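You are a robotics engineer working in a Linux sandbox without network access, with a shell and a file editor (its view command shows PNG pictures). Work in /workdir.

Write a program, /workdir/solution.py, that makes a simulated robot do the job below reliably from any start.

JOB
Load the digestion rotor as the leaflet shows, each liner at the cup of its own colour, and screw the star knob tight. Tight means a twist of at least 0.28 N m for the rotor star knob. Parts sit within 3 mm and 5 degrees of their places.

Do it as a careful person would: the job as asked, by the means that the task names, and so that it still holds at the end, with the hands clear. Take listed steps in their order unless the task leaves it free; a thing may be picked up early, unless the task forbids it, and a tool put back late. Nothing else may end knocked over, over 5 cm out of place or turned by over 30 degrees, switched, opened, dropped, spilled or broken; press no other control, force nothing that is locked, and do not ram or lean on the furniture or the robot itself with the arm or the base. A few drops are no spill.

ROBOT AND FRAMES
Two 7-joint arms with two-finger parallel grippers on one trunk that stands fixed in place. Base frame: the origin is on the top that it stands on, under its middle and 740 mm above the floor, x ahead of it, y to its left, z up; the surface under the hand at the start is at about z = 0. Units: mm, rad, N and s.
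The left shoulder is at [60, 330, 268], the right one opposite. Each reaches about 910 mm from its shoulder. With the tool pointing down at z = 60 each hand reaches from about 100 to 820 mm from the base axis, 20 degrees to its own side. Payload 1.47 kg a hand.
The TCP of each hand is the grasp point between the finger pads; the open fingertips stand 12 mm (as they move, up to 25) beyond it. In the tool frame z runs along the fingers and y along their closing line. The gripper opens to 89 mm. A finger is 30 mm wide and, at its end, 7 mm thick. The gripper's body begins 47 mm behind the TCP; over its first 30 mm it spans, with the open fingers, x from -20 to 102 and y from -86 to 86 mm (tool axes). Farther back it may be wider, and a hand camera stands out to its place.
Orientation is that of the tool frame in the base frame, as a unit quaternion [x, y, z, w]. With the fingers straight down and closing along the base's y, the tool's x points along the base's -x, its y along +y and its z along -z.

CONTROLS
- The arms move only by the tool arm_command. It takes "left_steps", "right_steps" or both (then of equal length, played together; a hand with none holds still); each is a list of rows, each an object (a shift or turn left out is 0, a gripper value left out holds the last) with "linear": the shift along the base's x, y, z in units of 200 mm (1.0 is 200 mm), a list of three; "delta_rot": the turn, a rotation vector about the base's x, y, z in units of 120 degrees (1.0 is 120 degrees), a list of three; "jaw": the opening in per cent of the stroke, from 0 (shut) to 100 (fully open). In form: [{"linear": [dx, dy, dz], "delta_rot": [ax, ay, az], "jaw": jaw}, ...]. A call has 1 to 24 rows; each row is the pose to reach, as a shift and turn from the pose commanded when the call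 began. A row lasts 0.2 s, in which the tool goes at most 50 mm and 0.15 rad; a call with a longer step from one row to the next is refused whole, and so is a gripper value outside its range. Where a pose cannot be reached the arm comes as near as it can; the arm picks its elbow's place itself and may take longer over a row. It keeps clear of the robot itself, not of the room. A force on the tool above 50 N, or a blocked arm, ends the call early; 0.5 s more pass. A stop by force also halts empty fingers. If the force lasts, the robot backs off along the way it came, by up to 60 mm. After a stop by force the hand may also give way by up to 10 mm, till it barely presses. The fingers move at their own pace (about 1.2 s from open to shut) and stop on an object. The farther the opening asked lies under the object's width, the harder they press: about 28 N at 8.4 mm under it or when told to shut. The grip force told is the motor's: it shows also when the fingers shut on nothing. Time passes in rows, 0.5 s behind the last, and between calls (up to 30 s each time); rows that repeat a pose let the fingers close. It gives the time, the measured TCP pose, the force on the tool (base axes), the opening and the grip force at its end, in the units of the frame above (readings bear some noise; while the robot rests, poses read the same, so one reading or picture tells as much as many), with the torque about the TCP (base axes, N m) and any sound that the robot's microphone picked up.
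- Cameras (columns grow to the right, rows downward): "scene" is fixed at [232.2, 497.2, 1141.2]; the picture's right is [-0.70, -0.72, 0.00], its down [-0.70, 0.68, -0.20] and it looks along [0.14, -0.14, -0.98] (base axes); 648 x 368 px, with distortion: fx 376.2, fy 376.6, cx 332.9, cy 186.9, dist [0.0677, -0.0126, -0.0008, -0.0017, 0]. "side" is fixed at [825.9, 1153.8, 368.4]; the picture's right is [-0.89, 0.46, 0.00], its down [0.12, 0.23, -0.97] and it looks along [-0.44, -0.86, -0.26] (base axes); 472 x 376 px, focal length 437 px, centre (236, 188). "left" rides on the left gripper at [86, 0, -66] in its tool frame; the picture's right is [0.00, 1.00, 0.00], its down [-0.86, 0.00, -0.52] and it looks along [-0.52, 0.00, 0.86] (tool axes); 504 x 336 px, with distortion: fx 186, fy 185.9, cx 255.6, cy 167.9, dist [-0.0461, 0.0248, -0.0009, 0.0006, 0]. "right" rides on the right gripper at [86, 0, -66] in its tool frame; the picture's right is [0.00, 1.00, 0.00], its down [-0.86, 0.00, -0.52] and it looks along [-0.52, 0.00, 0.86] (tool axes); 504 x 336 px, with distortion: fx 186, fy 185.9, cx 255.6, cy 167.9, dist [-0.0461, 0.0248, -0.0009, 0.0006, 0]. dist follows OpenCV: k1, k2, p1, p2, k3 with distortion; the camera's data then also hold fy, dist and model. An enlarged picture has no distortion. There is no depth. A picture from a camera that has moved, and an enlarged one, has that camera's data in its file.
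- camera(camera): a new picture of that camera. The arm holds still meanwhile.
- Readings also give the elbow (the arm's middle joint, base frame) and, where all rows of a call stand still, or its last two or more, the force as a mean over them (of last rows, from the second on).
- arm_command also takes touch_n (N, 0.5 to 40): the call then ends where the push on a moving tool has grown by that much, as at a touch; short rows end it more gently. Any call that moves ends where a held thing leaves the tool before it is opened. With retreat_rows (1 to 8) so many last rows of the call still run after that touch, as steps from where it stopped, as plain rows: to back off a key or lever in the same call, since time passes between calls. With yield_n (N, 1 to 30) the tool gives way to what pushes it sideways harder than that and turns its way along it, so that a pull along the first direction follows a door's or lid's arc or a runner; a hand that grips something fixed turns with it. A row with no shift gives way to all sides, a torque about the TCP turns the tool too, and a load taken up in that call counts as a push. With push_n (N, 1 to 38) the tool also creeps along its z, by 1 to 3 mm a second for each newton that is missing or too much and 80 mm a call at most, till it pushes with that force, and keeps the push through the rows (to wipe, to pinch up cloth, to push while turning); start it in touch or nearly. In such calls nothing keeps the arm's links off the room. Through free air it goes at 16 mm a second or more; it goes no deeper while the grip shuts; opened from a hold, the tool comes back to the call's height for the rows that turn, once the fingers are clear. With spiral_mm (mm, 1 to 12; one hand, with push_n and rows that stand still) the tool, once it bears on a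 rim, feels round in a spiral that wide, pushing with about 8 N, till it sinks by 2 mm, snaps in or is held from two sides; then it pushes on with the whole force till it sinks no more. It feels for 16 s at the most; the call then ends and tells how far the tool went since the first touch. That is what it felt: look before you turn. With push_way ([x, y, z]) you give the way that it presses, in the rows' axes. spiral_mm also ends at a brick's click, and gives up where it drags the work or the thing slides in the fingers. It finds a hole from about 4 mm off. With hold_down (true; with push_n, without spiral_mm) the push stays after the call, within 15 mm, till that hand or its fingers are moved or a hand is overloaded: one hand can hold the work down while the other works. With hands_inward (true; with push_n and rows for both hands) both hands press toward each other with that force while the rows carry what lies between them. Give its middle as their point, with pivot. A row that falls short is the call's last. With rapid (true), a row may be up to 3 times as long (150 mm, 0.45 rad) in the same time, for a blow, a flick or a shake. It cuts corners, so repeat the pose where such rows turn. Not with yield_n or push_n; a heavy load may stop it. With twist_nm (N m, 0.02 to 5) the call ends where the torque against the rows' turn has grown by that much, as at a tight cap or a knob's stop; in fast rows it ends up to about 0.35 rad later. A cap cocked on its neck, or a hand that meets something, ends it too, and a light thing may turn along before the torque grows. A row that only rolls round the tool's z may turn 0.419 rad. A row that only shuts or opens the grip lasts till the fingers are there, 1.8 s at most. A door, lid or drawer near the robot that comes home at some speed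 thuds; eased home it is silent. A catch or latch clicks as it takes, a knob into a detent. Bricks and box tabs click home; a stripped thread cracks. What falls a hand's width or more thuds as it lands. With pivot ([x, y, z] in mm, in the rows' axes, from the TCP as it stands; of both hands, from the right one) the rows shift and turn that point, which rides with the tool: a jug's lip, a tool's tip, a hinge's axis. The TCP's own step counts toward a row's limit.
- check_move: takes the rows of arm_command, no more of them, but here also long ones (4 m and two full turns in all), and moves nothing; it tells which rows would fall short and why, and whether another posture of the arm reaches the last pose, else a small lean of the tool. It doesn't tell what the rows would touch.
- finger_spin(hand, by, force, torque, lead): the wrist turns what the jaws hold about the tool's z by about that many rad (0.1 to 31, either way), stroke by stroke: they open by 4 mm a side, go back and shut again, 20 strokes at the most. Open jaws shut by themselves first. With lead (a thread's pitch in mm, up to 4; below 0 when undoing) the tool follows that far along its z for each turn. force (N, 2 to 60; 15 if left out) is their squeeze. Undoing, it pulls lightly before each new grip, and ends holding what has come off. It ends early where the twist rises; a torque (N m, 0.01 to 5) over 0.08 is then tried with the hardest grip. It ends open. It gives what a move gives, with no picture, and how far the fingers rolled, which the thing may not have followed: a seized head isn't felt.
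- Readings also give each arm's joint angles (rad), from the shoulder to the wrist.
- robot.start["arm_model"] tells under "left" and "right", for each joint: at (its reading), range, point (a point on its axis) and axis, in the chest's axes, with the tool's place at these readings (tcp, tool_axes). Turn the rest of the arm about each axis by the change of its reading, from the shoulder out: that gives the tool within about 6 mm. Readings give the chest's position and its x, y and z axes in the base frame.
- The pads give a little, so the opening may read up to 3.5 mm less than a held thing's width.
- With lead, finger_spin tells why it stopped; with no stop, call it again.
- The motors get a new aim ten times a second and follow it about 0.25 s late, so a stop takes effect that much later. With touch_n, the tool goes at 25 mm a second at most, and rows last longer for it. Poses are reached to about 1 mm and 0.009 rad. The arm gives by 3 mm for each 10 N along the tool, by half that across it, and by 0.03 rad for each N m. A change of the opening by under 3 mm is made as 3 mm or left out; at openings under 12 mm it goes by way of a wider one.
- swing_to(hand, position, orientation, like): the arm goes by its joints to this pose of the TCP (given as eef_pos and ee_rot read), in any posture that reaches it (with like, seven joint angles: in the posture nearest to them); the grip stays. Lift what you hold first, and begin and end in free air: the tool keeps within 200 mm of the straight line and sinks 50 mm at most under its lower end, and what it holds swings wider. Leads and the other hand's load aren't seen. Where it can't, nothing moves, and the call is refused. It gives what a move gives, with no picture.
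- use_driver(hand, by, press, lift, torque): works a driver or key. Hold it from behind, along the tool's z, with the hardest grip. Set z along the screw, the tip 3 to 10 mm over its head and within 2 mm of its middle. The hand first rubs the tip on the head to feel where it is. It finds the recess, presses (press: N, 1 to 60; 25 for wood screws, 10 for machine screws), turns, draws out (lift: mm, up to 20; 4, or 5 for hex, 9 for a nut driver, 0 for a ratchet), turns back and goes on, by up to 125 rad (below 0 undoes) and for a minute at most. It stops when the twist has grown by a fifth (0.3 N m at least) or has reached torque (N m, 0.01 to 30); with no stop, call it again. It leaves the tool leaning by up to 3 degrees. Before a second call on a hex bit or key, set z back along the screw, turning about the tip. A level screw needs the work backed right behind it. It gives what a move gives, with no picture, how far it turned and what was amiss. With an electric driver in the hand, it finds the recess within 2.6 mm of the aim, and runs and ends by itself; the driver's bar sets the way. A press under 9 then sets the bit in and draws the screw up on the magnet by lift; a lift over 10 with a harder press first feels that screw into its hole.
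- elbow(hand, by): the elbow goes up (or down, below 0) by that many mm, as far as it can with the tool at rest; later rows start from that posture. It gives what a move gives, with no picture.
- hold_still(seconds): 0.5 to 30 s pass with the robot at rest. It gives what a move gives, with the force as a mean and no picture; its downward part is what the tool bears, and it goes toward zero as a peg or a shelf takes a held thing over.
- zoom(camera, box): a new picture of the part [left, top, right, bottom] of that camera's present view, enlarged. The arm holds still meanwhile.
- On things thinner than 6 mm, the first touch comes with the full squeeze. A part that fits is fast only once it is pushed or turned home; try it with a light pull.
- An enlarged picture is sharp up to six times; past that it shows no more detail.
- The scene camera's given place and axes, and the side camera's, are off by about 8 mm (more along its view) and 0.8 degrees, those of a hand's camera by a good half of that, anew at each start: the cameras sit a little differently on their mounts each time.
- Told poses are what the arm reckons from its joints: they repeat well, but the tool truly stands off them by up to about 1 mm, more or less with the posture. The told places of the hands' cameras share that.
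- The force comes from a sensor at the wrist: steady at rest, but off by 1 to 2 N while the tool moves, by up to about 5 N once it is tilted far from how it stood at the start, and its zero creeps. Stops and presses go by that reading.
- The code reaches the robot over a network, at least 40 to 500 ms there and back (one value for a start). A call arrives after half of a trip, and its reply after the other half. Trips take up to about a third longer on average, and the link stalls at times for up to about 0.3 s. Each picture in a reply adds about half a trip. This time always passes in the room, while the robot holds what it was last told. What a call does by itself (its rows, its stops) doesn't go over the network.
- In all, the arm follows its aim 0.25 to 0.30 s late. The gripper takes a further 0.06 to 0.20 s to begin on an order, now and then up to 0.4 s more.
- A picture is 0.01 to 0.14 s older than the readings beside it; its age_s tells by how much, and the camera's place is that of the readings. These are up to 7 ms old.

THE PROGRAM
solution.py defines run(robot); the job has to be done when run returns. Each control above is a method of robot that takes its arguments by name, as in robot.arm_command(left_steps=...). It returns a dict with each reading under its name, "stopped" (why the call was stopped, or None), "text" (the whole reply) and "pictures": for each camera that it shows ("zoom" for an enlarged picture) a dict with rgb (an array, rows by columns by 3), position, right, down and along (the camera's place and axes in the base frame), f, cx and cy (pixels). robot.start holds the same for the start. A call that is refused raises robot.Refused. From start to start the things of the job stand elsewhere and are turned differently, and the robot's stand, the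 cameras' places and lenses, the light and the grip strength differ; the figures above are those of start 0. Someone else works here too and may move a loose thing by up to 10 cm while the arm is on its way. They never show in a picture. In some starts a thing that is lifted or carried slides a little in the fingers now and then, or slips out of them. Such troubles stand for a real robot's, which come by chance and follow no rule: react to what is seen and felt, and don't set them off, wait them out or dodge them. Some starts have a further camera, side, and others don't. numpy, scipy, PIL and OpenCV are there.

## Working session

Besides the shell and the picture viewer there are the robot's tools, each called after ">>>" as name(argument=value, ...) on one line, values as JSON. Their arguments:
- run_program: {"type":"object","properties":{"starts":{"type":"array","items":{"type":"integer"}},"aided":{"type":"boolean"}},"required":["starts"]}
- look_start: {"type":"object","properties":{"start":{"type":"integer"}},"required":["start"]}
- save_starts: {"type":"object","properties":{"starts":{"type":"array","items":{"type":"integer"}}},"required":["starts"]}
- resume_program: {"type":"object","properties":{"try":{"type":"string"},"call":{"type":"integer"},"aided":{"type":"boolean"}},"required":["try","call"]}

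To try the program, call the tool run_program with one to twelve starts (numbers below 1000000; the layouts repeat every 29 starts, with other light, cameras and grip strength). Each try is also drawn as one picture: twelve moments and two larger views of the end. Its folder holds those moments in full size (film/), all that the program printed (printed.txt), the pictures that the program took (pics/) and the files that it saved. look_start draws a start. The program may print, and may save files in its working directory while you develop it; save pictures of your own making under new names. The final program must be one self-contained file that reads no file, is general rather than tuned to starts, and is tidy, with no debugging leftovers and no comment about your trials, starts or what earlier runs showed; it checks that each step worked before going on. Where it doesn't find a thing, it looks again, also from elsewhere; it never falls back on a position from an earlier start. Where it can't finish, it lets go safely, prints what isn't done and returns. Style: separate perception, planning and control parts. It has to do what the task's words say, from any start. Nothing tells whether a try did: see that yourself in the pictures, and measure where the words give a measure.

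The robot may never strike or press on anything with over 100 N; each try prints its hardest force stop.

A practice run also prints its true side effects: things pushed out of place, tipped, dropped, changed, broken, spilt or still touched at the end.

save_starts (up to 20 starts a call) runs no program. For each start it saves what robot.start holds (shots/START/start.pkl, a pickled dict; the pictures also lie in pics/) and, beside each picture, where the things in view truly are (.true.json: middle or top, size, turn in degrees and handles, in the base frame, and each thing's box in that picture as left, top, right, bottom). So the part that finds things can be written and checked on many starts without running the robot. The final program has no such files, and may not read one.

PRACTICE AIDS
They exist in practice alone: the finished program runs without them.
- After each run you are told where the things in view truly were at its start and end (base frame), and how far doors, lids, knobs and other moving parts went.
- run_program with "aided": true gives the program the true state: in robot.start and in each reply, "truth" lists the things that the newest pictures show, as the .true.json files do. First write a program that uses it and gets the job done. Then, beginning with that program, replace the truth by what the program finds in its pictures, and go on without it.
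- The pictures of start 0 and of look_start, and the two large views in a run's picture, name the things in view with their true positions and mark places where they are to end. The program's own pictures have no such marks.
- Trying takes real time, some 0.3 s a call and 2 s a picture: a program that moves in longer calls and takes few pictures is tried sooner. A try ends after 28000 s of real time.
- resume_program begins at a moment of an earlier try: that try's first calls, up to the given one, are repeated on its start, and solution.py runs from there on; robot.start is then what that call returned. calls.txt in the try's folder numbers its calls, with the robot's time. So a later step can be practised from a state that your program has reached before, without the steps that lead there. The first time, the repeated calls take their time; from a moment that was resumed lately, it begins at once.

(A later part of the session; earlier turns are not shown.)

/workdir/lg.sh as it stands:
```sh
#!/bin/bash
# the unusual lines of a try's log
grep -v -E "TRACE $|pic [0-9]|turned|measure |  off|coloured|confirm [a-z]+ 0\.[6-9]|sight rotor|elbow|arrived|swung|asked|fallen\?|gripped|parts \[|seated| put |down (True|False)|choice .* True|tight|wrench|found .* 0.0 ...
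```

>>> run_program(starts=[174,175,176,177,178,179,180,181,182,183,184,185])

```text
start 174: the program ran to its end; ended at 907 s after 444 calls; force stops 0; side effects: none; picture: runs/053_start174/film.png
truly, at the start (base frame, mm): digestion rotor middle [406.0, 163.0, 84.0], turned 47.0 degrees; pressure sleeve middle [552.0, 249.0, 42.0], turned -98.0 degrees; red banded liner middle [303.0, 27.0, 52.0], turned 50.0 degrees; liner lid middle [488.0, 283.0, 14.0], turned -3.0 degrees; pressure sleeve middle [302.0, 374.0, 42.0], turned -142.0 degrees; yellow banded liner middle [229.0, 87.0, 52.0], turned -11.0 degrees; liner lid middle [419.0, 478.0, 14.0], turned 6.0 degrees; pressure sleeve middle [450.0, 351.0, 42.0], turned -161.0 degrees; green banded liner middle [277.0, -40.0, 52.0], turned -52.0 degrees; liner lid middle [206.0, 327.0, 14.0], turned 115.0 degrees; pressure sleeve middle [725.0, 315.0, 42.0], turned -88.0 degrees; blue banded liner middle [143.0, 120.0, 52.0], turned 31.0 degrees; liner lid middle [280.0, 224.0, 14.0], turned 34.0 degrees; rotor clamping cross middle [706.0, 495.0, 15.0], turned 27.0 degrees; rotor star knob middle [183.0, -108.0, 11.0], turned 150.0 degrees; leaflet middle [552.0, -7.0, 133.0], turned -137.0 degrees
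truly, at the end (base frame, mm): digestion rotor middle [406.0, 162.0, 84.0], turned 47.0 degrees; pressure sleeve middle [408.0, 106.0, 56.0], turned -134.0 degrees; red banded liner middle [408.0, 106.0, 66.0], turned 46.0 degrees; liner lid middle [351.0, 160.0, 124.0], turned -101.0 degrees; pressure sleeve middle [350.0, 160.0, 56.0], turned 61.0 degrees; yellow banded liner middle [462.0, 164.0, 66.0], turned 33.0 degrees; liner lid middle [404.0, 218.0, 124.0], turned 8.0 degrees; pressure sleeve middle [404.0, 218.0, 56.0], turned -79.0 degrees; green banded liner middle [404.0, 218.0, 66.0], turned 71.0 degrees; liner lid middle [463.0, 164.0, 124.0], turned 97.0 degrees; pressure sleeve middle [462.0, 164.0, 56.0], turned -116.0 degrees; blue banded liner middle [350.0, 160.0, 66.0], turned -42.0 degrees; liner lid middle [408.0, 106.0, 124.0], turned 76.0 degrees; rotor clamping cross middle [407.0, 162.0, 138.0], turned -43.0 degrees; rotor star knob middle [406.0, 162.0, 164.0], turned -123.0 degrees
The rotor is loaded and the knob tightened to 0.46 N m.
real 599 s, cpu 37 s, calls 444

start 175: the program ran to its end; ended at 765 s after 463 calls; force stops 0; side effects: none; picture: runs/053_start175/film.png
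truly, at the start (base frame, mm): digestion rotor middle [336.0, 193.0, 84.0], turned -132.0 degrees; pressure sleeve middle [496.0, 238.0, 42.0], turned -4.0 degrees; red banded liner middle [236.0, -89.0, 52.0], turned 44.0 degrees; liner lid middle [356.0, 376.0, 14.0], turned 165.0 degrees; pressure sleeve middle [533.0, 303.0, 42.0], turned -30.0 degrees; yellow banded liner middle [215.0, 96.0, 52.0], turned -148.0 degrees; liner lid middle [438.0, 307.0, 14.0], turned -30.0 degrees; pressure sleeve middle [542.0, 187.0, 42.0], turned 139.0 degrees; green banded liner middle [123.0, 57.0, 52.0], turned -40.0 degrees; liner lid middle [390.0, 59.0, 14.0], turned 121.0 degrees; pressure sleeve middle [337.0, 451.0, 42.0], turned -69.0 degrees; blue banded liner middle [114.0, 133.0, 52.0], turned -116.0 degrees; liner lid middle [153.0, 222.0, 14.0], turned 66.0 degrees; rotor clamping cross middle [479.0, 631.0, 15.0], turned 141.0 degrees; rotor star knob middle [241.0, 17.0, 11.0], turned 155.0 degrees; leaflet middle [546.0, -8.0, 133.0], turned -135.0 degrees
truly, at the end (base frame, mm): digestion rotor middle [335.0, 193.0, 84.0], turned -132.0 degrees; pressure sleeve middle [339.0, 137.0, 56.0], turned -42.0 degrees; red banded liner middle [332.0, 250.0, 66.0], turned 69.0 degrees; liner lid middle [339.0, 137.0, 124.0], turned 116.0 degrees; pressure sleeve middle [279.0, 190.0, 56.0], turned 174.0 degrees; yellow banded liner middle [279.0, 191.0, 66.0], turned 124.0 degrees; liner lid middle [332.0, 249.0, 124.0], turned 2.0 degrees; pressure sleeve middle [391.0, 195.0, 56.0], turned 112.0 degrees; green banded liner middle [339.0, 137.0, 66.0], turned -19.0 degrees; liner lid middle [279.0, 190.0, 124.0], turned 5.0 degrees; pressure sleeve middle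 [332.0, 249.0, 56.0], turned -7.0 degrees; blue banded liner middle [391.0, 195.0, 66.0], turned -64.0 degrees; liner lid middle [391.0, 195.0, 124.0], turned 88.0 degrees; rotor clamping cross middle [335.0, 193.0, 138.0], turned 48.0 degrees; rotor star knob middle [335.0, 193.0, 164.0], turned -161.0 degrees
knob: the hand fell short of its goal
The rotor is loaded and the knob tightened to 0.47 N m.
real 575 s, cpu 37 s, calls 463

start 176: the program ran to its end; ended at 777 s after 498 calls; force stops 0; side effects: none; picture: runs/053_start176/film.png
truly, at the start (base frame, mm): digestion rotor middle [339.0, 198.0, 84.0], turned -135.0 degrees; pressure sleeve middle [267.0, 48.0, 42.0], turned 168.0 degrees; red banded liner middle [271.0, -95.0, 52.0], turned 158.0 degrees; liner lid middle [272.0, 341.0, 14.0], turned 38.0 degrees; pressure sleeve middle [301.0, 503.0, 42.0], turned -25.0 degrees; yellow banded liner middle [217.0, 104.0, 52.0], turned -4.0 degrees; liner lid middle [507.0, 274.0, 14.0], turned 132.0 degrees; pressure sleeve middle [445.0, 303.0, 42.0], turned -81.0 degrees; green banded liner middle [317.0, -45.0, 52.0], turned 24.0 degrees; liner lid middle [163.0, 254.0, 14.0], turned -144.0 degrees; pressure sleeve middle [526.0, 426.0, 42.0], turned 159.0 degrees; blue banded liner middle [106.0, 193.0, 52.0], turned -5.0 degrees; liner lid middle [24.0, -95.0, 14.0], turned 34.0 degrees; rotor clamping cross middle [721.0, 415.0, 15.0], turned 31.0 degrees; rotor star knob middle [142.0, -45.0, 11.0], turned -79.0 degrees; leaflet middle [558.0, 2.0, 133.0], turned -134.0 degrees
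truly, at the end (base frame, mm): digestion rotor middle [339.0, 198.0, 84.0], turned -135.0 degrees; pressure sleeve middle [339.0, 254.0, 56.0], turned -81.0 degrees; red banded liner middle [340.0, 254.0, 66.0], turned -74.0 degrees; liner lid middle [340.0, 254.0, 124.0], turned 46.0 degrees; pressure sleeve middle [395.0, 197.0, 56.0], turned -85.0 degrees; yellow banded liner middle [283.0, 199.0, 66.0], turned -96.0 degrees; liner lid middle [283.0, 199.0, 124.0], turned 6.0 degrees; pressure sleeve middle [340.0, 142.0, 56.0], turned 173.0 degrees; green banded liner middle [340.0, 142.0, 66.0], turned 46.0 degrees; liner lid middle [395.0, 197.0, 124.0], turned -124.0 degrees; pressure sleeve middle [283.0, 199.0, 56.0], turned 8.0 degrees; blue banded liner middle [395.0, 197.0, 66.0], turned 44.0 degrees; liner lid middle [340.0, 142.0, 124.0], turned 43.0 degrees; rotor clamping cross middle [340.0, 198.0, 138.0], turned 45.0 degrees; rotor star knob middle [339.0, 198.0, 164.0], turned -32.0 degrees
sleeve at the green cup: a move was stopped: stopped in row 6 (left hand): the held thing left the tool; the commanded pose is now the measured one
lid at the yellow cup: the part is no longer where it was
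lid at the red cup: a move was stopped: stopped in row 3 (left hand): the held thing left the tool; the commanded pose is now the measured one
The rotor is loaded and the knob tightened to 0.48 N m.
real 566 s, cpu 42 s, calls 498

start 177: the program ran to its end; ended at 785 s after 513 calls; force stops 0; side effects: none; picture: runs/053_start177/film.png
truly, at the start (base frame, mm): digestion rotor middle [339.0, 198.0, 84.0], turned -135.0 degrees; pressure sleeve middle [319.0, 436.0, 42.0], turned 86.0 degrees; red banded liner middle [193.0, -14.0, 52.0], turned 94.0 degrees; liner lid middle [399.0, 346.0, 14.0], turned 152.0 degrees; pressure sleeve middle [387.0, 481.0, 42.0], turned -102.0 degrees; yellow banded liner middle [269.0, 50.0, 52.0], turned 16.0 degrees; liner lid middle [142.0, 196.0, 14.0], turned 92.0 degrees; pressure sleeve middle [487.0, 340.0, 42.0], turned -98.0 degrees; green banded liner middle [335.0, 18.0, 52.0], turned 132.0 degrees; liner lid middle [396.0, 51.0, 14.0], turned 94.0 degrees; pressure sleeve middle [523.0, 266.0, 42.0], turned -66.0 degrees; blue banded liner middle [161.0, 68.0, 52.0], turned 166.0 degrees; liner lid middle [457.0, 116.0, 14.0], turned -74.0 degrees; rotor clamping cross middle [631.0, 401.0, 15.0], turned -18.0 degrees; rotor star knob middle [107.0, -77.0, 11.0], turned -36.0 degrees; leaflet middle [540.0, -17.0, 133.0], turned -133.0 degrees
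truly, at the end (base frame, mm): digestion rotor middle [339.0, 198.0, 84.0], turned -135.0 degrees; pressure sleeve middle [395.0, 198.0, 56.0], turned 66.0 degrees; red banded liner middle [339.0, 253.0, 66.0], turned 19.0 degrees; liner lid middle [340.0, 141.0, 124.0], turned 118.0 degrees; pressure sleeve middle [339.0, 253.0, 56.0], turned -41.0 degrees; yellow banded liner middle [283.0, 198.0, 66.0], turned -71.0 degrees; liner lid middle [395.0, 197.0, 124.0], turned 131.0 degrees; pressure sleeve middle [340.0, 142.0, 56.0], turned 179.0 degrees; green banded liner middle [340.0, 142.0, 66.0], turned 126.0 degrees; liner lid middle [283.0, 198.0, 124.0], turned -22.0 degrees; pressure sleeve middle [283.0, 198.0, 56.0], turned 164.0 degrees; blue banded liner middle [395.0, 198.0, 66.0], turned -145.0 degrees; liner lid middle [339.0, 254.0, 124.0], turned -65.0 degrees; rotor clamping cross middle [340.0, 198.0, 138.0], turned -45.0 degrees; rotor star knob middle [339.0, 198.0, 164.0], turned 49.0 degrees
liner at the red cup: a move was stopped: stopped in row 4 (left hand): the held thing left the tool; the commanded pose is now the measured one
The rotor is loaded and the knob tightened to 0.45 N m.
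real 587 s, cpu 59 s, calls 513

start 178: the program ran to its end; ended at 816 s after 516 calls; force stops 0; side effects: none; picture: runs/053_start178/film.png
truly, at the start (base frame, mm): digestion rotor middle [263.0, 273.0, 84.0], turned 152.0 degrees; pressure sleeve middle [559.0, 261.0, 42.0], turned 129.0 degrees; red banded liner middle [95.0, -30.0, 52.0], turned 14.0 degrees; liner lid middle [455.0, 187.0, 14.0], turned -34.0 degrees; pressure sleeve middle [481.0, 125.0, 42.0], turned -132.0 degrees; yellow banded liner middle [140.0, 132.0, 52.0], turned 84.0 degrees; liner lid middle [489.0, 237.0, 14.0], turned -40.0 degrees; pressure sleeve middle [414.0, 477.0, 42.0], turned -141.0 degrees; green banded liner middle [277.0, -21.0, 52.0], turned -131.0 degrees; liner lid middle [402.0, 68.0, 14.0], turned -89.0 degrees; pressure sleeve middle [345.0, 119.0, 42.0], turned 149.0 degrees; blue banded liner middle [175.0, 21.0, 52.0], turned -97.0 degrees; liner lid middle [204.0, 83.0, 14.0], turned -169.0 degrees; rotor clamping cross middle [502.0, 378.0, 15.0], turned 25.0 degrees; rotor star knob middle [158.0, -89.0, 11.0], turned -35.0 degrees; leaflet middle [486.0, -55.0, 133.0], turned -136.0 degrees
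truly, at the end (base frame, mm): digestion rotor middle [262.0, 272.0, 84.0], turned 150.0 degrees; pressure sleeve middle [316.0, 286.0, 56.0], turned 123.0 degrees; red banded liner middle [316.0, 286.0, 66.0], turned 29.0 degrees; liner lid middle [248.0, 326.0, 124.0], turned 31.0 degrees; pressure sleeve middle [277.0, 218.0, 56.0], turned -177.0 degrees; yellow banded liner middle [248.0, 326.0, 66.0], turned -134.0 degrees; liner lid middle [277.0, 218.0, 124.0], turned -58.0 degrees; pressure sleeve middle [208.0, 258.0, 56.0], turned 84.0 degrees; green banded liner middle [208.0, 258.0, 66.0], turned 141.0 degrees; liner lid middle [316.0, 286.0, 124.0], turned -105.0 degrees; pressure sleeve middle [247.0, 326.0, 56.0], turned -106.0 degrees; blue banded liner middle [277.0, 218.0, 66.0], turned -65.0 degrees; liner lid middle [208.0, 258.0, 124.0], turned 165.0 degrees; rotor clamping cross middle [263.0, 272.0, 138.0], turned -30.0 degrees; rotor star knob middle [262.0, 272.0, 164.0], turned 51.0 degrees
lid at the blue cup: the part is no longer where it was
knob: the part stopped 5 mm short of its seat
The rotor is loaded and the knob tightened to 0.46 N m.
real 643 s, cpu 62 s, calls 516

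start 179: the program ran to its end; ended at 743 s after 467 calls; force stops 0; side effects: none; picture: runs/053_start179/film.png
truly, at the start (base frame, mm): digestion rotor middle [273.0, 273.0, 84.0], turned -37.0 degrees; pressure sleeve middle [444.0, 191.0, 42.0], turned -41.0 degrees; red banded liner middle [299.0, -135.0, 52.0], turned 17.0 degrees; liner lid middle [495.0, 394.0, 14.0], turned 142.0 degrees; pressure sleeve middle [394.0, 420.0, 42.0], turned -157.0 degrees; yellow banded liner middle [230.0, 16.0, 52.0], turned -136.0 degrees; liner lid middle [414.0, 100.0, 14.0], turned 135.0 degrees; pressure sleeve middle [476.0, 303.0, 42.0], turned -126.0 degrees; green banded liner middle [341.0, 24.0, 52.0], turned 2.0 degrees; liner lid middle [366.0, 147.0, 14.0], turned -35.0 degrees; pressure sleeve middle [736.0, 240.0, 42.0], turned 134.0 degrees; blue banded liner middle [182.0, -25.0, 52.0], turned 49.0 degrees; liner lid middle [117.0, 193.0, 14.0], turned -104.0 degrees; rotor clamping cross middle [760.0, 418.0, 15.0], turned 116.0 degrees; rotor star knob middle [162.0, -134.0, 11.0], turned 6.0 degrees; leaflet middle [547.0, 14.0, 133.0], turned -137.0 degrees
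truly, at the end (base frame, mm): digestion rotor middle [272.0, 272.0, 84.0], turned -39.0 degrees; pressure sleeve middle [327.0, 278.0, 56.0], turned -24.0 degrees; red banded liner middle [217.0, 266.0, 66.0], turned -9.0 degrees; liner lid middle [279.0, 217.0, 124.0], turned 99.0 degrees; pressure sleeve middle [266.0, 328.0, 56.0], turned -111.0 degrees; yellow banded liner middle [278.0, 217.0, 66.0], turned -132.0 degrees; liner lid middle [266.0, 328.0, 124.0], turned 171.0 degrees; pressure sleeve middle [278.0, 217.0, 56.0], turned 149.0 degrees; green banded liner middle [327.0, 278.0, 66.0], turned 39.0 degrees; liner lid middle [217.0, 266.0, 124.0], turned -99.0 degrees; pressure sleeve middle [217.0, 266.0, 56.0], turned -61.0 degrees; blue banded liner middle [266.0, 329.0, 66.0], turned -144.0 degrees; liner lid middle [328.0, 278.0, 124.0], turned -57.0 degrees; rotor clamping cross middle [272.0, 272.0, 138.0], turned -129.0 degrees; rotor star knob middle [272.0, 272.0, 164.0], turned 84.0 degrees
The rotor is loaded and the knob tightened to 0.45 N m.
real 571 s, cpu 58 s, calls 467

start 180: the program ran to its end; ended at 679 s after 452 calls; force stops 0; side effects: none; picture: runs/053_start180/film.png
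truly, at the start (base frame, mm): digestion rotor middle [333.0, 281.0, 84.0], turned -4.0 degrees; pressure sleeve middle [94.0, 245.0, 42.0], turned 168.0 degrees; red banded liner middle [402.0, 52.0, 52.0], turned -44.0 degrees; liner lid middle [201.0, 568.0, 14.0], turned 46.0 degrees; pressure sleeve middle [166.0, 312.0, 42.0], turned -7.0 degrees; yellow banded liner middle [337.0, 112.0, 52.0], turned -136.0 degrees; liner lid middle [163.0, 227.0, 14.0], turned 8.0 degrees; pressure sleeve middle [258.0, 460.0, 42.0], turned -120.0 degrees; green banded liner middle [405.0, 137.0, 52.0], turned -53.0 degrees; liner lid middle [71.0, 154.0, 14.0], turned 60.0 degrees; pressure sleeve middle [510.0, 554.0, 42.0], turned -63.0 degrees; blue banded liner middle [268.0, 60.0, 52.0], turned -174.0 degrees; liner lid middle [457.0, -62.0, 14.0], turned 103.0 degrees; rotor clamping cross middle [248.0, 680.0, 15.0], turned -89.0 degrees; rotor star knob middle [230.0, -28.0, 11.0], turned -87.0 degrees; weighing paper box middle [628.0, -320.0, 25.0], turned -84.0 degrees
truly, at the end (base frame, mm): digestion rotor middle [333.0, 281.0, 84.0], turned -4.0 degrees; pressure sleeve middle [376.0, 318.0, 56.0], turned -112.0 degrees; red banded liner middle [291.0, 243.0, 66.0], turned -103.0 degrees; liner lid middle [297.0, 323.0, 124.0], turned 58.0 degrees; pressure sleeve middle [370.0, 239.0, 56.0], turned -15.0 degrees; yellow banded liner middle [370.0, 239.0, 66.0], turned -105.0 degrees; liner lid middle [371.0, 239.0, 124.0], turned 39.0 degrees; pressure sleeve middle [297.0, 323.0, 56.0], turned -57.0 degrees; green banded liner middle [375.0, 317.0, 66.0], turned -14.0 degrees; liner lid middle [375.0, 317.0, 124.0], turned 132.0 degrees; pressure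 sleeve middle [291.0, 244.0, 56.0], turned 138.0 degrees; blue banded liner middle [297.0, 323.0, 66.0], turned -32.0 degrees; liner lid middle [291.0, 243.0, 124.0], turned 63.0 degrees; rotor clamping cross middle [334.0, 281.0, 138.0], turned 176.0 degrees; rotor star knob middle [333.0, 281.0, 164.0], turned -2.0 degrees
The rotor is loaded and the knob tightened to 0.46 N m.
real 536 s, cpu 41 s, calls 452

start 181: the program ran to its end; ended at 744 s after 454 calls; force stops 0; side effects: none; picture: runs/053_start181/film.png
truly, at the start (base frame, mm): digestion rotor middle [316.0, 218.0, 84.0], turned -134.0 degrees; pressure sleeve middle [475.0, 258.0, 42.0], turned -18.0 degrees; red banded liner middle [244.0, -77.0, 52.0], turned -40.0 degrees; liner lid middle [144.0, 202.0, 14.0], turned 0.0 degrees; pressure sleeve middle [495.0, 583.0, 42.0], turned 145.0 degrees; yellow banded liner middle [398.0, 52.0, 52.0], turned -145.0 degrees; liner lid middle [564.0, 216.0, 14.0], turned -47.0 degrees; pressure sleeve middle [526.0, 378.0, 42.0], turned -127.0 degrees; green banded liner middle [268.0, 60.0, 52.0], turned -161.0 degrees; liner lid middle [453.0, 359.0, 14.0], turned -137.0 degrees; pressure sleeve middle [297.0, 415.0, 42.0], turned 116.0 degrees; blue banded liner middle [210.0, 23.0, 52.0], turned -2.0 degrees; liner lid middle [19.0, 174.0, 14.0], turned 29.0 degrees; rotor clamping cross middle [636.0, 459.0, 15.0], turned -139.0 degrees; rotor star knob middle [160.0, 97.0, 11.0], turned 82.0 degrees; leaflet middle [591.0, 27.0, 133.0], turned -133.0 degrees
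truly, at the end (base frame, mm): digestion rotor middle [315.0, 218.0, 84.0], turned -135.0 degrees; pressure sleeve middle [315.0, 162.0, 56.0], turned -59.0 degrees; red banded liner middle [316.0, 275.0, 66.0], turned 82.0 degrees; liner lid middle [316.0, 162.0, 124.0], turned 30.0 degrees; pressure sleeve middle [316.0, 275.0, 56.0], turned -166.0 degrees; yellow banded liner middle [258.0, 219.0, 66.0], turned 111.0 degrees; liner lid middle [316.0, 274.0, 124.0], turned -38.0 degrees; pressure sleeve middle [259.0, 219.0, 56.0], turned 92.0 degrees; green banded liner middle [315.0, 161.0, 66.0], turned 156.0 degrees; liner lid middle [259.0, 219.0, 124.0], turned 123.0 degrees; pressure sleeve middle [371.0, 217.0, 56.0], turned 99.0 degrees; blue banded liner middle [371.0, 217.0, 66.0], turned 37.0 degrees; liner lid middle [372.0, 217.0, 124.0], turned 128.0 degrees; rotor clamping cross middle [316.0, 218.0, 138.0], turned -135.0 degrees; rotor star knob middle [315.0, 218.0, 164.0], turned 140.0 degrees
The rotor is loaded and the knob tightened to 0.47 N m.
real 555 s, cpu 39 s, calls 454

start 182: the program ran to its end; ended at 739 s after 477 calls; force stops 0; side effects: none; picture: runs/053_start182/film.png
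truly, at the start (base frame, mm): digestion rotor middle [348.0, 206.0, 84.0], turned -131.0 degrees; pressure sleeve middle [118.0, 213.0, 42.0], turned -32.0 degrees; red banded liner middle [194.0, -61.0, 52.0], turned -132.0 degrees; liner lid middle [665.0, 344.0, 14.0], turned -56.0 degrees; pressure sleeve middle [557.0, 395.0, 42.0], turned -90.0 degrees; yellow banded liner middle [232.0, 129.0, 52.0], turned -71.0 degrees; liner lid middle [324.0, 31.0, 14.0], turned -73.0 degrees; pressure sleeve middle [401.0, 413.0, 42.0], turned -140.0 degrees; green banded liner middle [247.0, 20.0, 52.0], turned 179.0 degrees; liner lid middle [56.0, 157.0, 14.0], turned -169.0 degrees; pressure sleeve middle [409.0, 62.0, 42.0], turned -27.0 degrees; blue banded liner middle [135.0, 83.0, 52.0], turned -71.0 degrees; liner lid middle [313.0, -44.0, 14.0], turned -142.0 degrees; rotor clamping cross middle [738.0, 529.0, 15.0], turned -93.0 degrees; rotor star knob middle [45.0, -79.0, 11.0], turned 40.0 degrees; leaflet middle [553.0, 2.0, 133.0], turned -133.0 degrees
truly, at the end (base frame, mm): digestion rotor middle [348.0, 206.0, 84.0], turned -131.0 degrees; pressure sleeve middle [405.0, 210.0, 56.0], turned 12.0 degrees; red banded liner middle [345.0, 263.0, 66.0], turned 4.0 degrees; liner lid middle [293.0, 202.0, 124.0], turned -171.0 degrees; pressure sleeve middle [293.0, 203.0, 56.0], turned 114.0 degrees; yellow banded liner middle [293.0, 203.0, 66.0], turned -168.0 degrees; liner lid middle [353.0, 150.0, 124.0], turned -59.0 degrees; pressure sleeve middle [345.0, 262.0, 56.0], turned -96.0 degrees; green banded liner middle [352.0, 150.0, 66.0], turned -179.0 degrees; liner lid middle [405.0, 210.0, 124.0], turned -125.0 degrees; pressure sleeve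 middle [352.0, 150.0, 56.0], turned -93.0 degrees; blue banded liner middle [405.0, 210.0, 66.0], turned -20.0 degrees; liner lid middle [345.0, 263.0, 124.0], turned -28.0 degrees; rotor clamping cross middle [349.0, 207.0, 138.0], turned 139.0 degrees; rotor star knob middle [348.0, 206.0, 164.0], turned 93.0 degrees
The rotor is loaded and the knob tightened to 0.50 N m.
real 553 s, cpu 39 s, calls 477

start 183: the program ran to its end; ended at 908 s after 520 calls; force stops 0; side effects: none; picture: runs/053_start183/film.png
truly, at the start (base frame, mm): digestion rotor middle [308.0, 208.0, 84.0], turned -147.0 degrees; pressure sleeve middle [565.0, 362.0, 42.0], turned -98.0 degrees; red banded liner middle [275.0, -99.0, 52.0], turned 28.0 degrees; liner lid middle [460.0, 517.0, 14.0], turned -128.0 degrees; pressure sleeve middle [453.0, 329.0, 42.0], turned 44.0 degrees; yellow banded liner middle [251.0, 24.0, 52.0], turned -151.0 degrees; liner lid middle [458.0, 121.0, 14.0], turned -163.0 degrees; pressure sleeve middle [661.0, 366.0, 42.0], turned 56.0 degrees; green banded liner middle [183.0, -18.0, 52.0], turned 132.0 degrees; liner lid middle [500.0, 267.0, 14.0], turned -18.0 degrees; pressure sleeve middle [591.0, 244.0, 42.0], turned -125.0 degrees; blue banded liner middle [75.0, 69.0, 52.0], turned 107.0 degrees; liner lid middle [148.0, 107.0, 14.0], turned 155.0 degrees; rotor clamping cross middle [628.0, 541.0, 15.0], turned 156.0 degrees; rotor star knob middle [89.0, -160.0, 11.0], turned -6.0 degrees; leaflet middle [557.0, 0.0, 133.0], turned -135.0 degrees
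truly, at the end (base frame, mm): digestion rotor middle [308.0, 208.0, 84.0], turned -147.0 degrees; pressure sleeve middle [296.0, 154.0, 56.0], turned 170.0 degrees; red banded liner middle [321.0, 262.0, 66.0], turned 134.0 degrees; liner lid middle [254.0, 220.0, 124.0], turned 70.0 degrees; pressure sleeve middle [320.0, 262.0, 56.0], turned 123.0 degrees; yellow banded liner middle [254.0, 220.0, 66.0], turned 106.0 degrees; liner lid middle [321.0, 262.0, 124.0], turned -145.0 degrees; pressure sleeve middle [254.0, 220.0, 56.0], turned -106.0 degrees; green banded liner middle [296.0, 154.0, 66.0], turned 138.0 degrees; liner lid middle [296.0, 153.0, 124.0], turned -51.0 degrees; pressure sleeve middle [364.0, 196.0, 56.0], turned -128.0 degrees; blue banded liner middle [364.0, 195.0, 66.0], turned 177.0 degrees; liner lid middle [363.0, 195.0, 124.0], turned -156.0 degrees; rotor clamping cross middle [309.0, 207.0, 138.0], turned 122.0 degrees; rotor star knob middle [308.0, 208.0, 164.0], turned 74.0 degrees
The rotor is loaded and the knob tightened to 0.45 N m.
real 640 s, cpu 53 s, calls 520

start 184: the program ran to its end; ended at 773 s after 479 calls; force stops 0; side effects: none; picture: runs/053_start184/film.png
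truly, at the start (base frame, mm): digestion rotor middle [269.0, -314.0, 84.0], turned -85.0 degrees; pressure sleeve middle [55.0, -191.0, 42.0], turned -14.0 degrees; red banded liner middle [517.0, -553.0, 52.0], turned 91.0 degrees; liner lid middle [480.0, 27.0, 14.0], turned 24.0 degrees; pressure sleeve middle [441.0, -254.0, 42.0], turned -38.0 degrees; yellow banded liner middle [328.0, -488.0, 52.0], turned -135.0 degrees; liner lid middle [119.0, -125.0, 14.0], turned 67.0 degrees; pressure sleeve middle [402.0, -151.0, 42.0], turned -97.0 degrees; green banded liner middle [408.0, -521.0, 52.0], turned -69.0 degrees; liner lid middle [407.0, -408.0, 14.0], turned -27.0 degrees; pressure sleeve middle [222.0, -75.0, 42.0], turned 65.0 degrees; blue banded liner middle [246.0, -536.0, 52.0], turned -107.0 degrees; liner lid middle [245.0, -605.0, 14.0], turned 75.0 degrees; rotor clamping cross middle [142.0, 83.0, 15.0], turned -20.0 degrees; rotor star knob middle [449.0, -665.0, 11.0], turned 23.0 degrees; leaflet middle [592.0, -295.0, 133.0], turned -92.0 degrees
truly, at the end (base frame, mm): digestion rotor middle [268.0, -315.0, 84.0], turned -87.0 degrees; pressure sleeve middle [311.0, -352.0, 56.0], turned -116.0 degrees; red banded liner middle [227.0, -277.0, 66.0], turned 151.0 degrees; liner lid middle [305.0, -273.0, 124.0], turned -7.0 degrees; pressure sleeve middle [305.0, -273.0, 56.0], turned -70.0 degrees; yellow banded liner middle [231.0, -356.0, 66.0], turned 156.0 degrees; liner lid middle [311.0, -352.0, 124.0], turned -15.0 degrees; pressure sleeve middle [231.0, -356.0, 56.0], turned 122.0 degrees; green banded liner middle [311.0, -352.0, 66.0], turned -51.0 degrees; liner lid middle [232.0, -357.0, 124.0], turned -88.0 degrees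; pressure sleeve middle [227.0, -277.0, 56.0], turned 113.0 degrees; blue banded liner middle [305.0, -273.0, 66.0], turned -48.0 degrees; liner lid middle [227.0, -277.0, 124.0], turned -166.0 degrees; rotor clamping cross middle [269.0, -315.0, 138.0], turned -87.0 degrees; rotor star knob middle [268.0, -315.0, 164.0], turned 97.0 degrees
The rotor is loaded and the knob tightened to 0.46 N m.
real 622 s, cpu 63 s, calls 479

start 185: the program ran to its end; ended at 778 s after 466 calls; force stops 0; side effects: none; picture: runs/053_start185/film.png
truly, at the start (base frame, mm): digestion rotor middle [339.0, 173.0, 84.0], turned -136.0 degrees; pressure sleeve middle [519.0, 282.0, 42.0], turned -72.0 degrees; red banded liner middle [283.0, -123.0, 52.0], turned -7.0 degrees; liner lid middle [413.0, 410.0, 14.0], turned 63.0 degrees; pressure sleeve middle [473.0, 444.0, 42.0], turned -34.0 degrees; yellow banded liner middle [258.0, 58.0, 52.0], turned -120.0 degrees; liner lid middle [193.0, 393.0, 14.0], turned -107.0 degrees; pressure sleeve middle [399.0, 599.0, 42.0], turned 139.0 degrees; green banded liner middle [302.0, -15.0, 52.0], turned 84.0 degrees; liner lid middle [469.0, 225.0, 14.0], turned -36.0 degrees; pressure sleeve middle [449.0, 357.0, 42.0], turned -52.0 degrees; blue banded liner middle [68.0, 70.0, 52.0], turned 94.0 degrees; liner lid middle [45.0, 158.0, 14.0], turned 100.0 degrees; rotor clamping cross middle [635.0, 462.0, 15.0], turned 161.0 degrees; rotor star knob middle [239.0, -71.0, 11.0], turned 163.0 degrees; leaflet middle [562.0, 5.0, 133.0], turned -132.0 degrees
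truly, at the end (base frame, mm): digestion rotor middle [339.0, 173.0, 84.0], turned -136.0 degrees; pressure sleeve middle [340.0, 229.0, 56.0], turned 6.0 degrees; red banded liner middle [340.0, 229.0, 66.0], turned 109.0 degrees; liner lid middle [340.0, 229.0, 124.0], turned 62.0 degrees; pressure sleeve middle [283.0, 174.0, 56.0], turned 166.0 degrees; yellow banded liner middle [283.0, 173.0, 66.0], turned 150.0 degrees; liner lid middle [339.0, 116.0, 124.0], turned -178.0 degrees; pressure sleeve middle [396.0, 172.0, 56.0], turned 88.0 degrees; green banded liner middle [338.0, 116.0, 66.0], turned 83.0 degrees; liner lid middle [283.0, 173.0, 124.0], turned -157.0 degrees; pressure sleeve middle [339.0, 116.0, 56.0], turned -131.0 degrees; blue banded liner middle [396.0, 171.0, 66.0], turned 162.0 degrees; liner lid middle [396.0, 172.0, 124.0], turned 139.0 degrees; rotor clamping cross middle [340.0, 173.0, 138.0], turned 134.0 degrees; rotor star knob middle [339.0, 173.0, 164.0], turned -126.0 degrees
The rotor is loaded and the knob tightened to 0.47 N m.
real 565 s, cpu 38 s, calls 466
```

```bash
cd /workdir && ./lg.sh runs/053_start178 200 | tail -60; wc -l src/*.py
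```

```text
 12 calibration left [-0.34  0.75  0.71] [-0.77 -3.68  9.68] 0.17 [0.92 0.91 0.92 0.88]
289 confirm lid 0.03 [-2.5  1.5  0. ] 1.00
289 PRINT lid at the blue cup: the part is no longer where it was
292 gone lid [489.56 235.63   0.  ] 0.09
293 found lid [448.2  204.27  13.86] 0.00 0.89 None True True 
384 PRINT knob: the part stopped 5 mm short of its seat
389 set down knob [416.28 175.83   0.  ] 0.00 [ -0.41 389.39  28.06   0.06  -0.01   0.01   0.  ]
394   down [ 0.34 -0.81 -0.1 ] [-1.   0.3 -0.2] [ 0.43  0.15 -0.02  2.54  0.02  0.45  0.05]
416   twisted [-1.16  0.91  8.35] [-4.1  6.3  5.4]
419 knob off axis [ -0.79   0.06 161.04]
420 knob off axis [ -0.76   0.08 161.01]
508 knob off axis [ -1.02  -0.38 152.95]
   248 src/a_head.py
   211 src/b_perception.py
   494 src/c_outline.py
   419 src/e_planning.py
   262 src/g_control.py
   949 src/i_job.py
  2583 total
```

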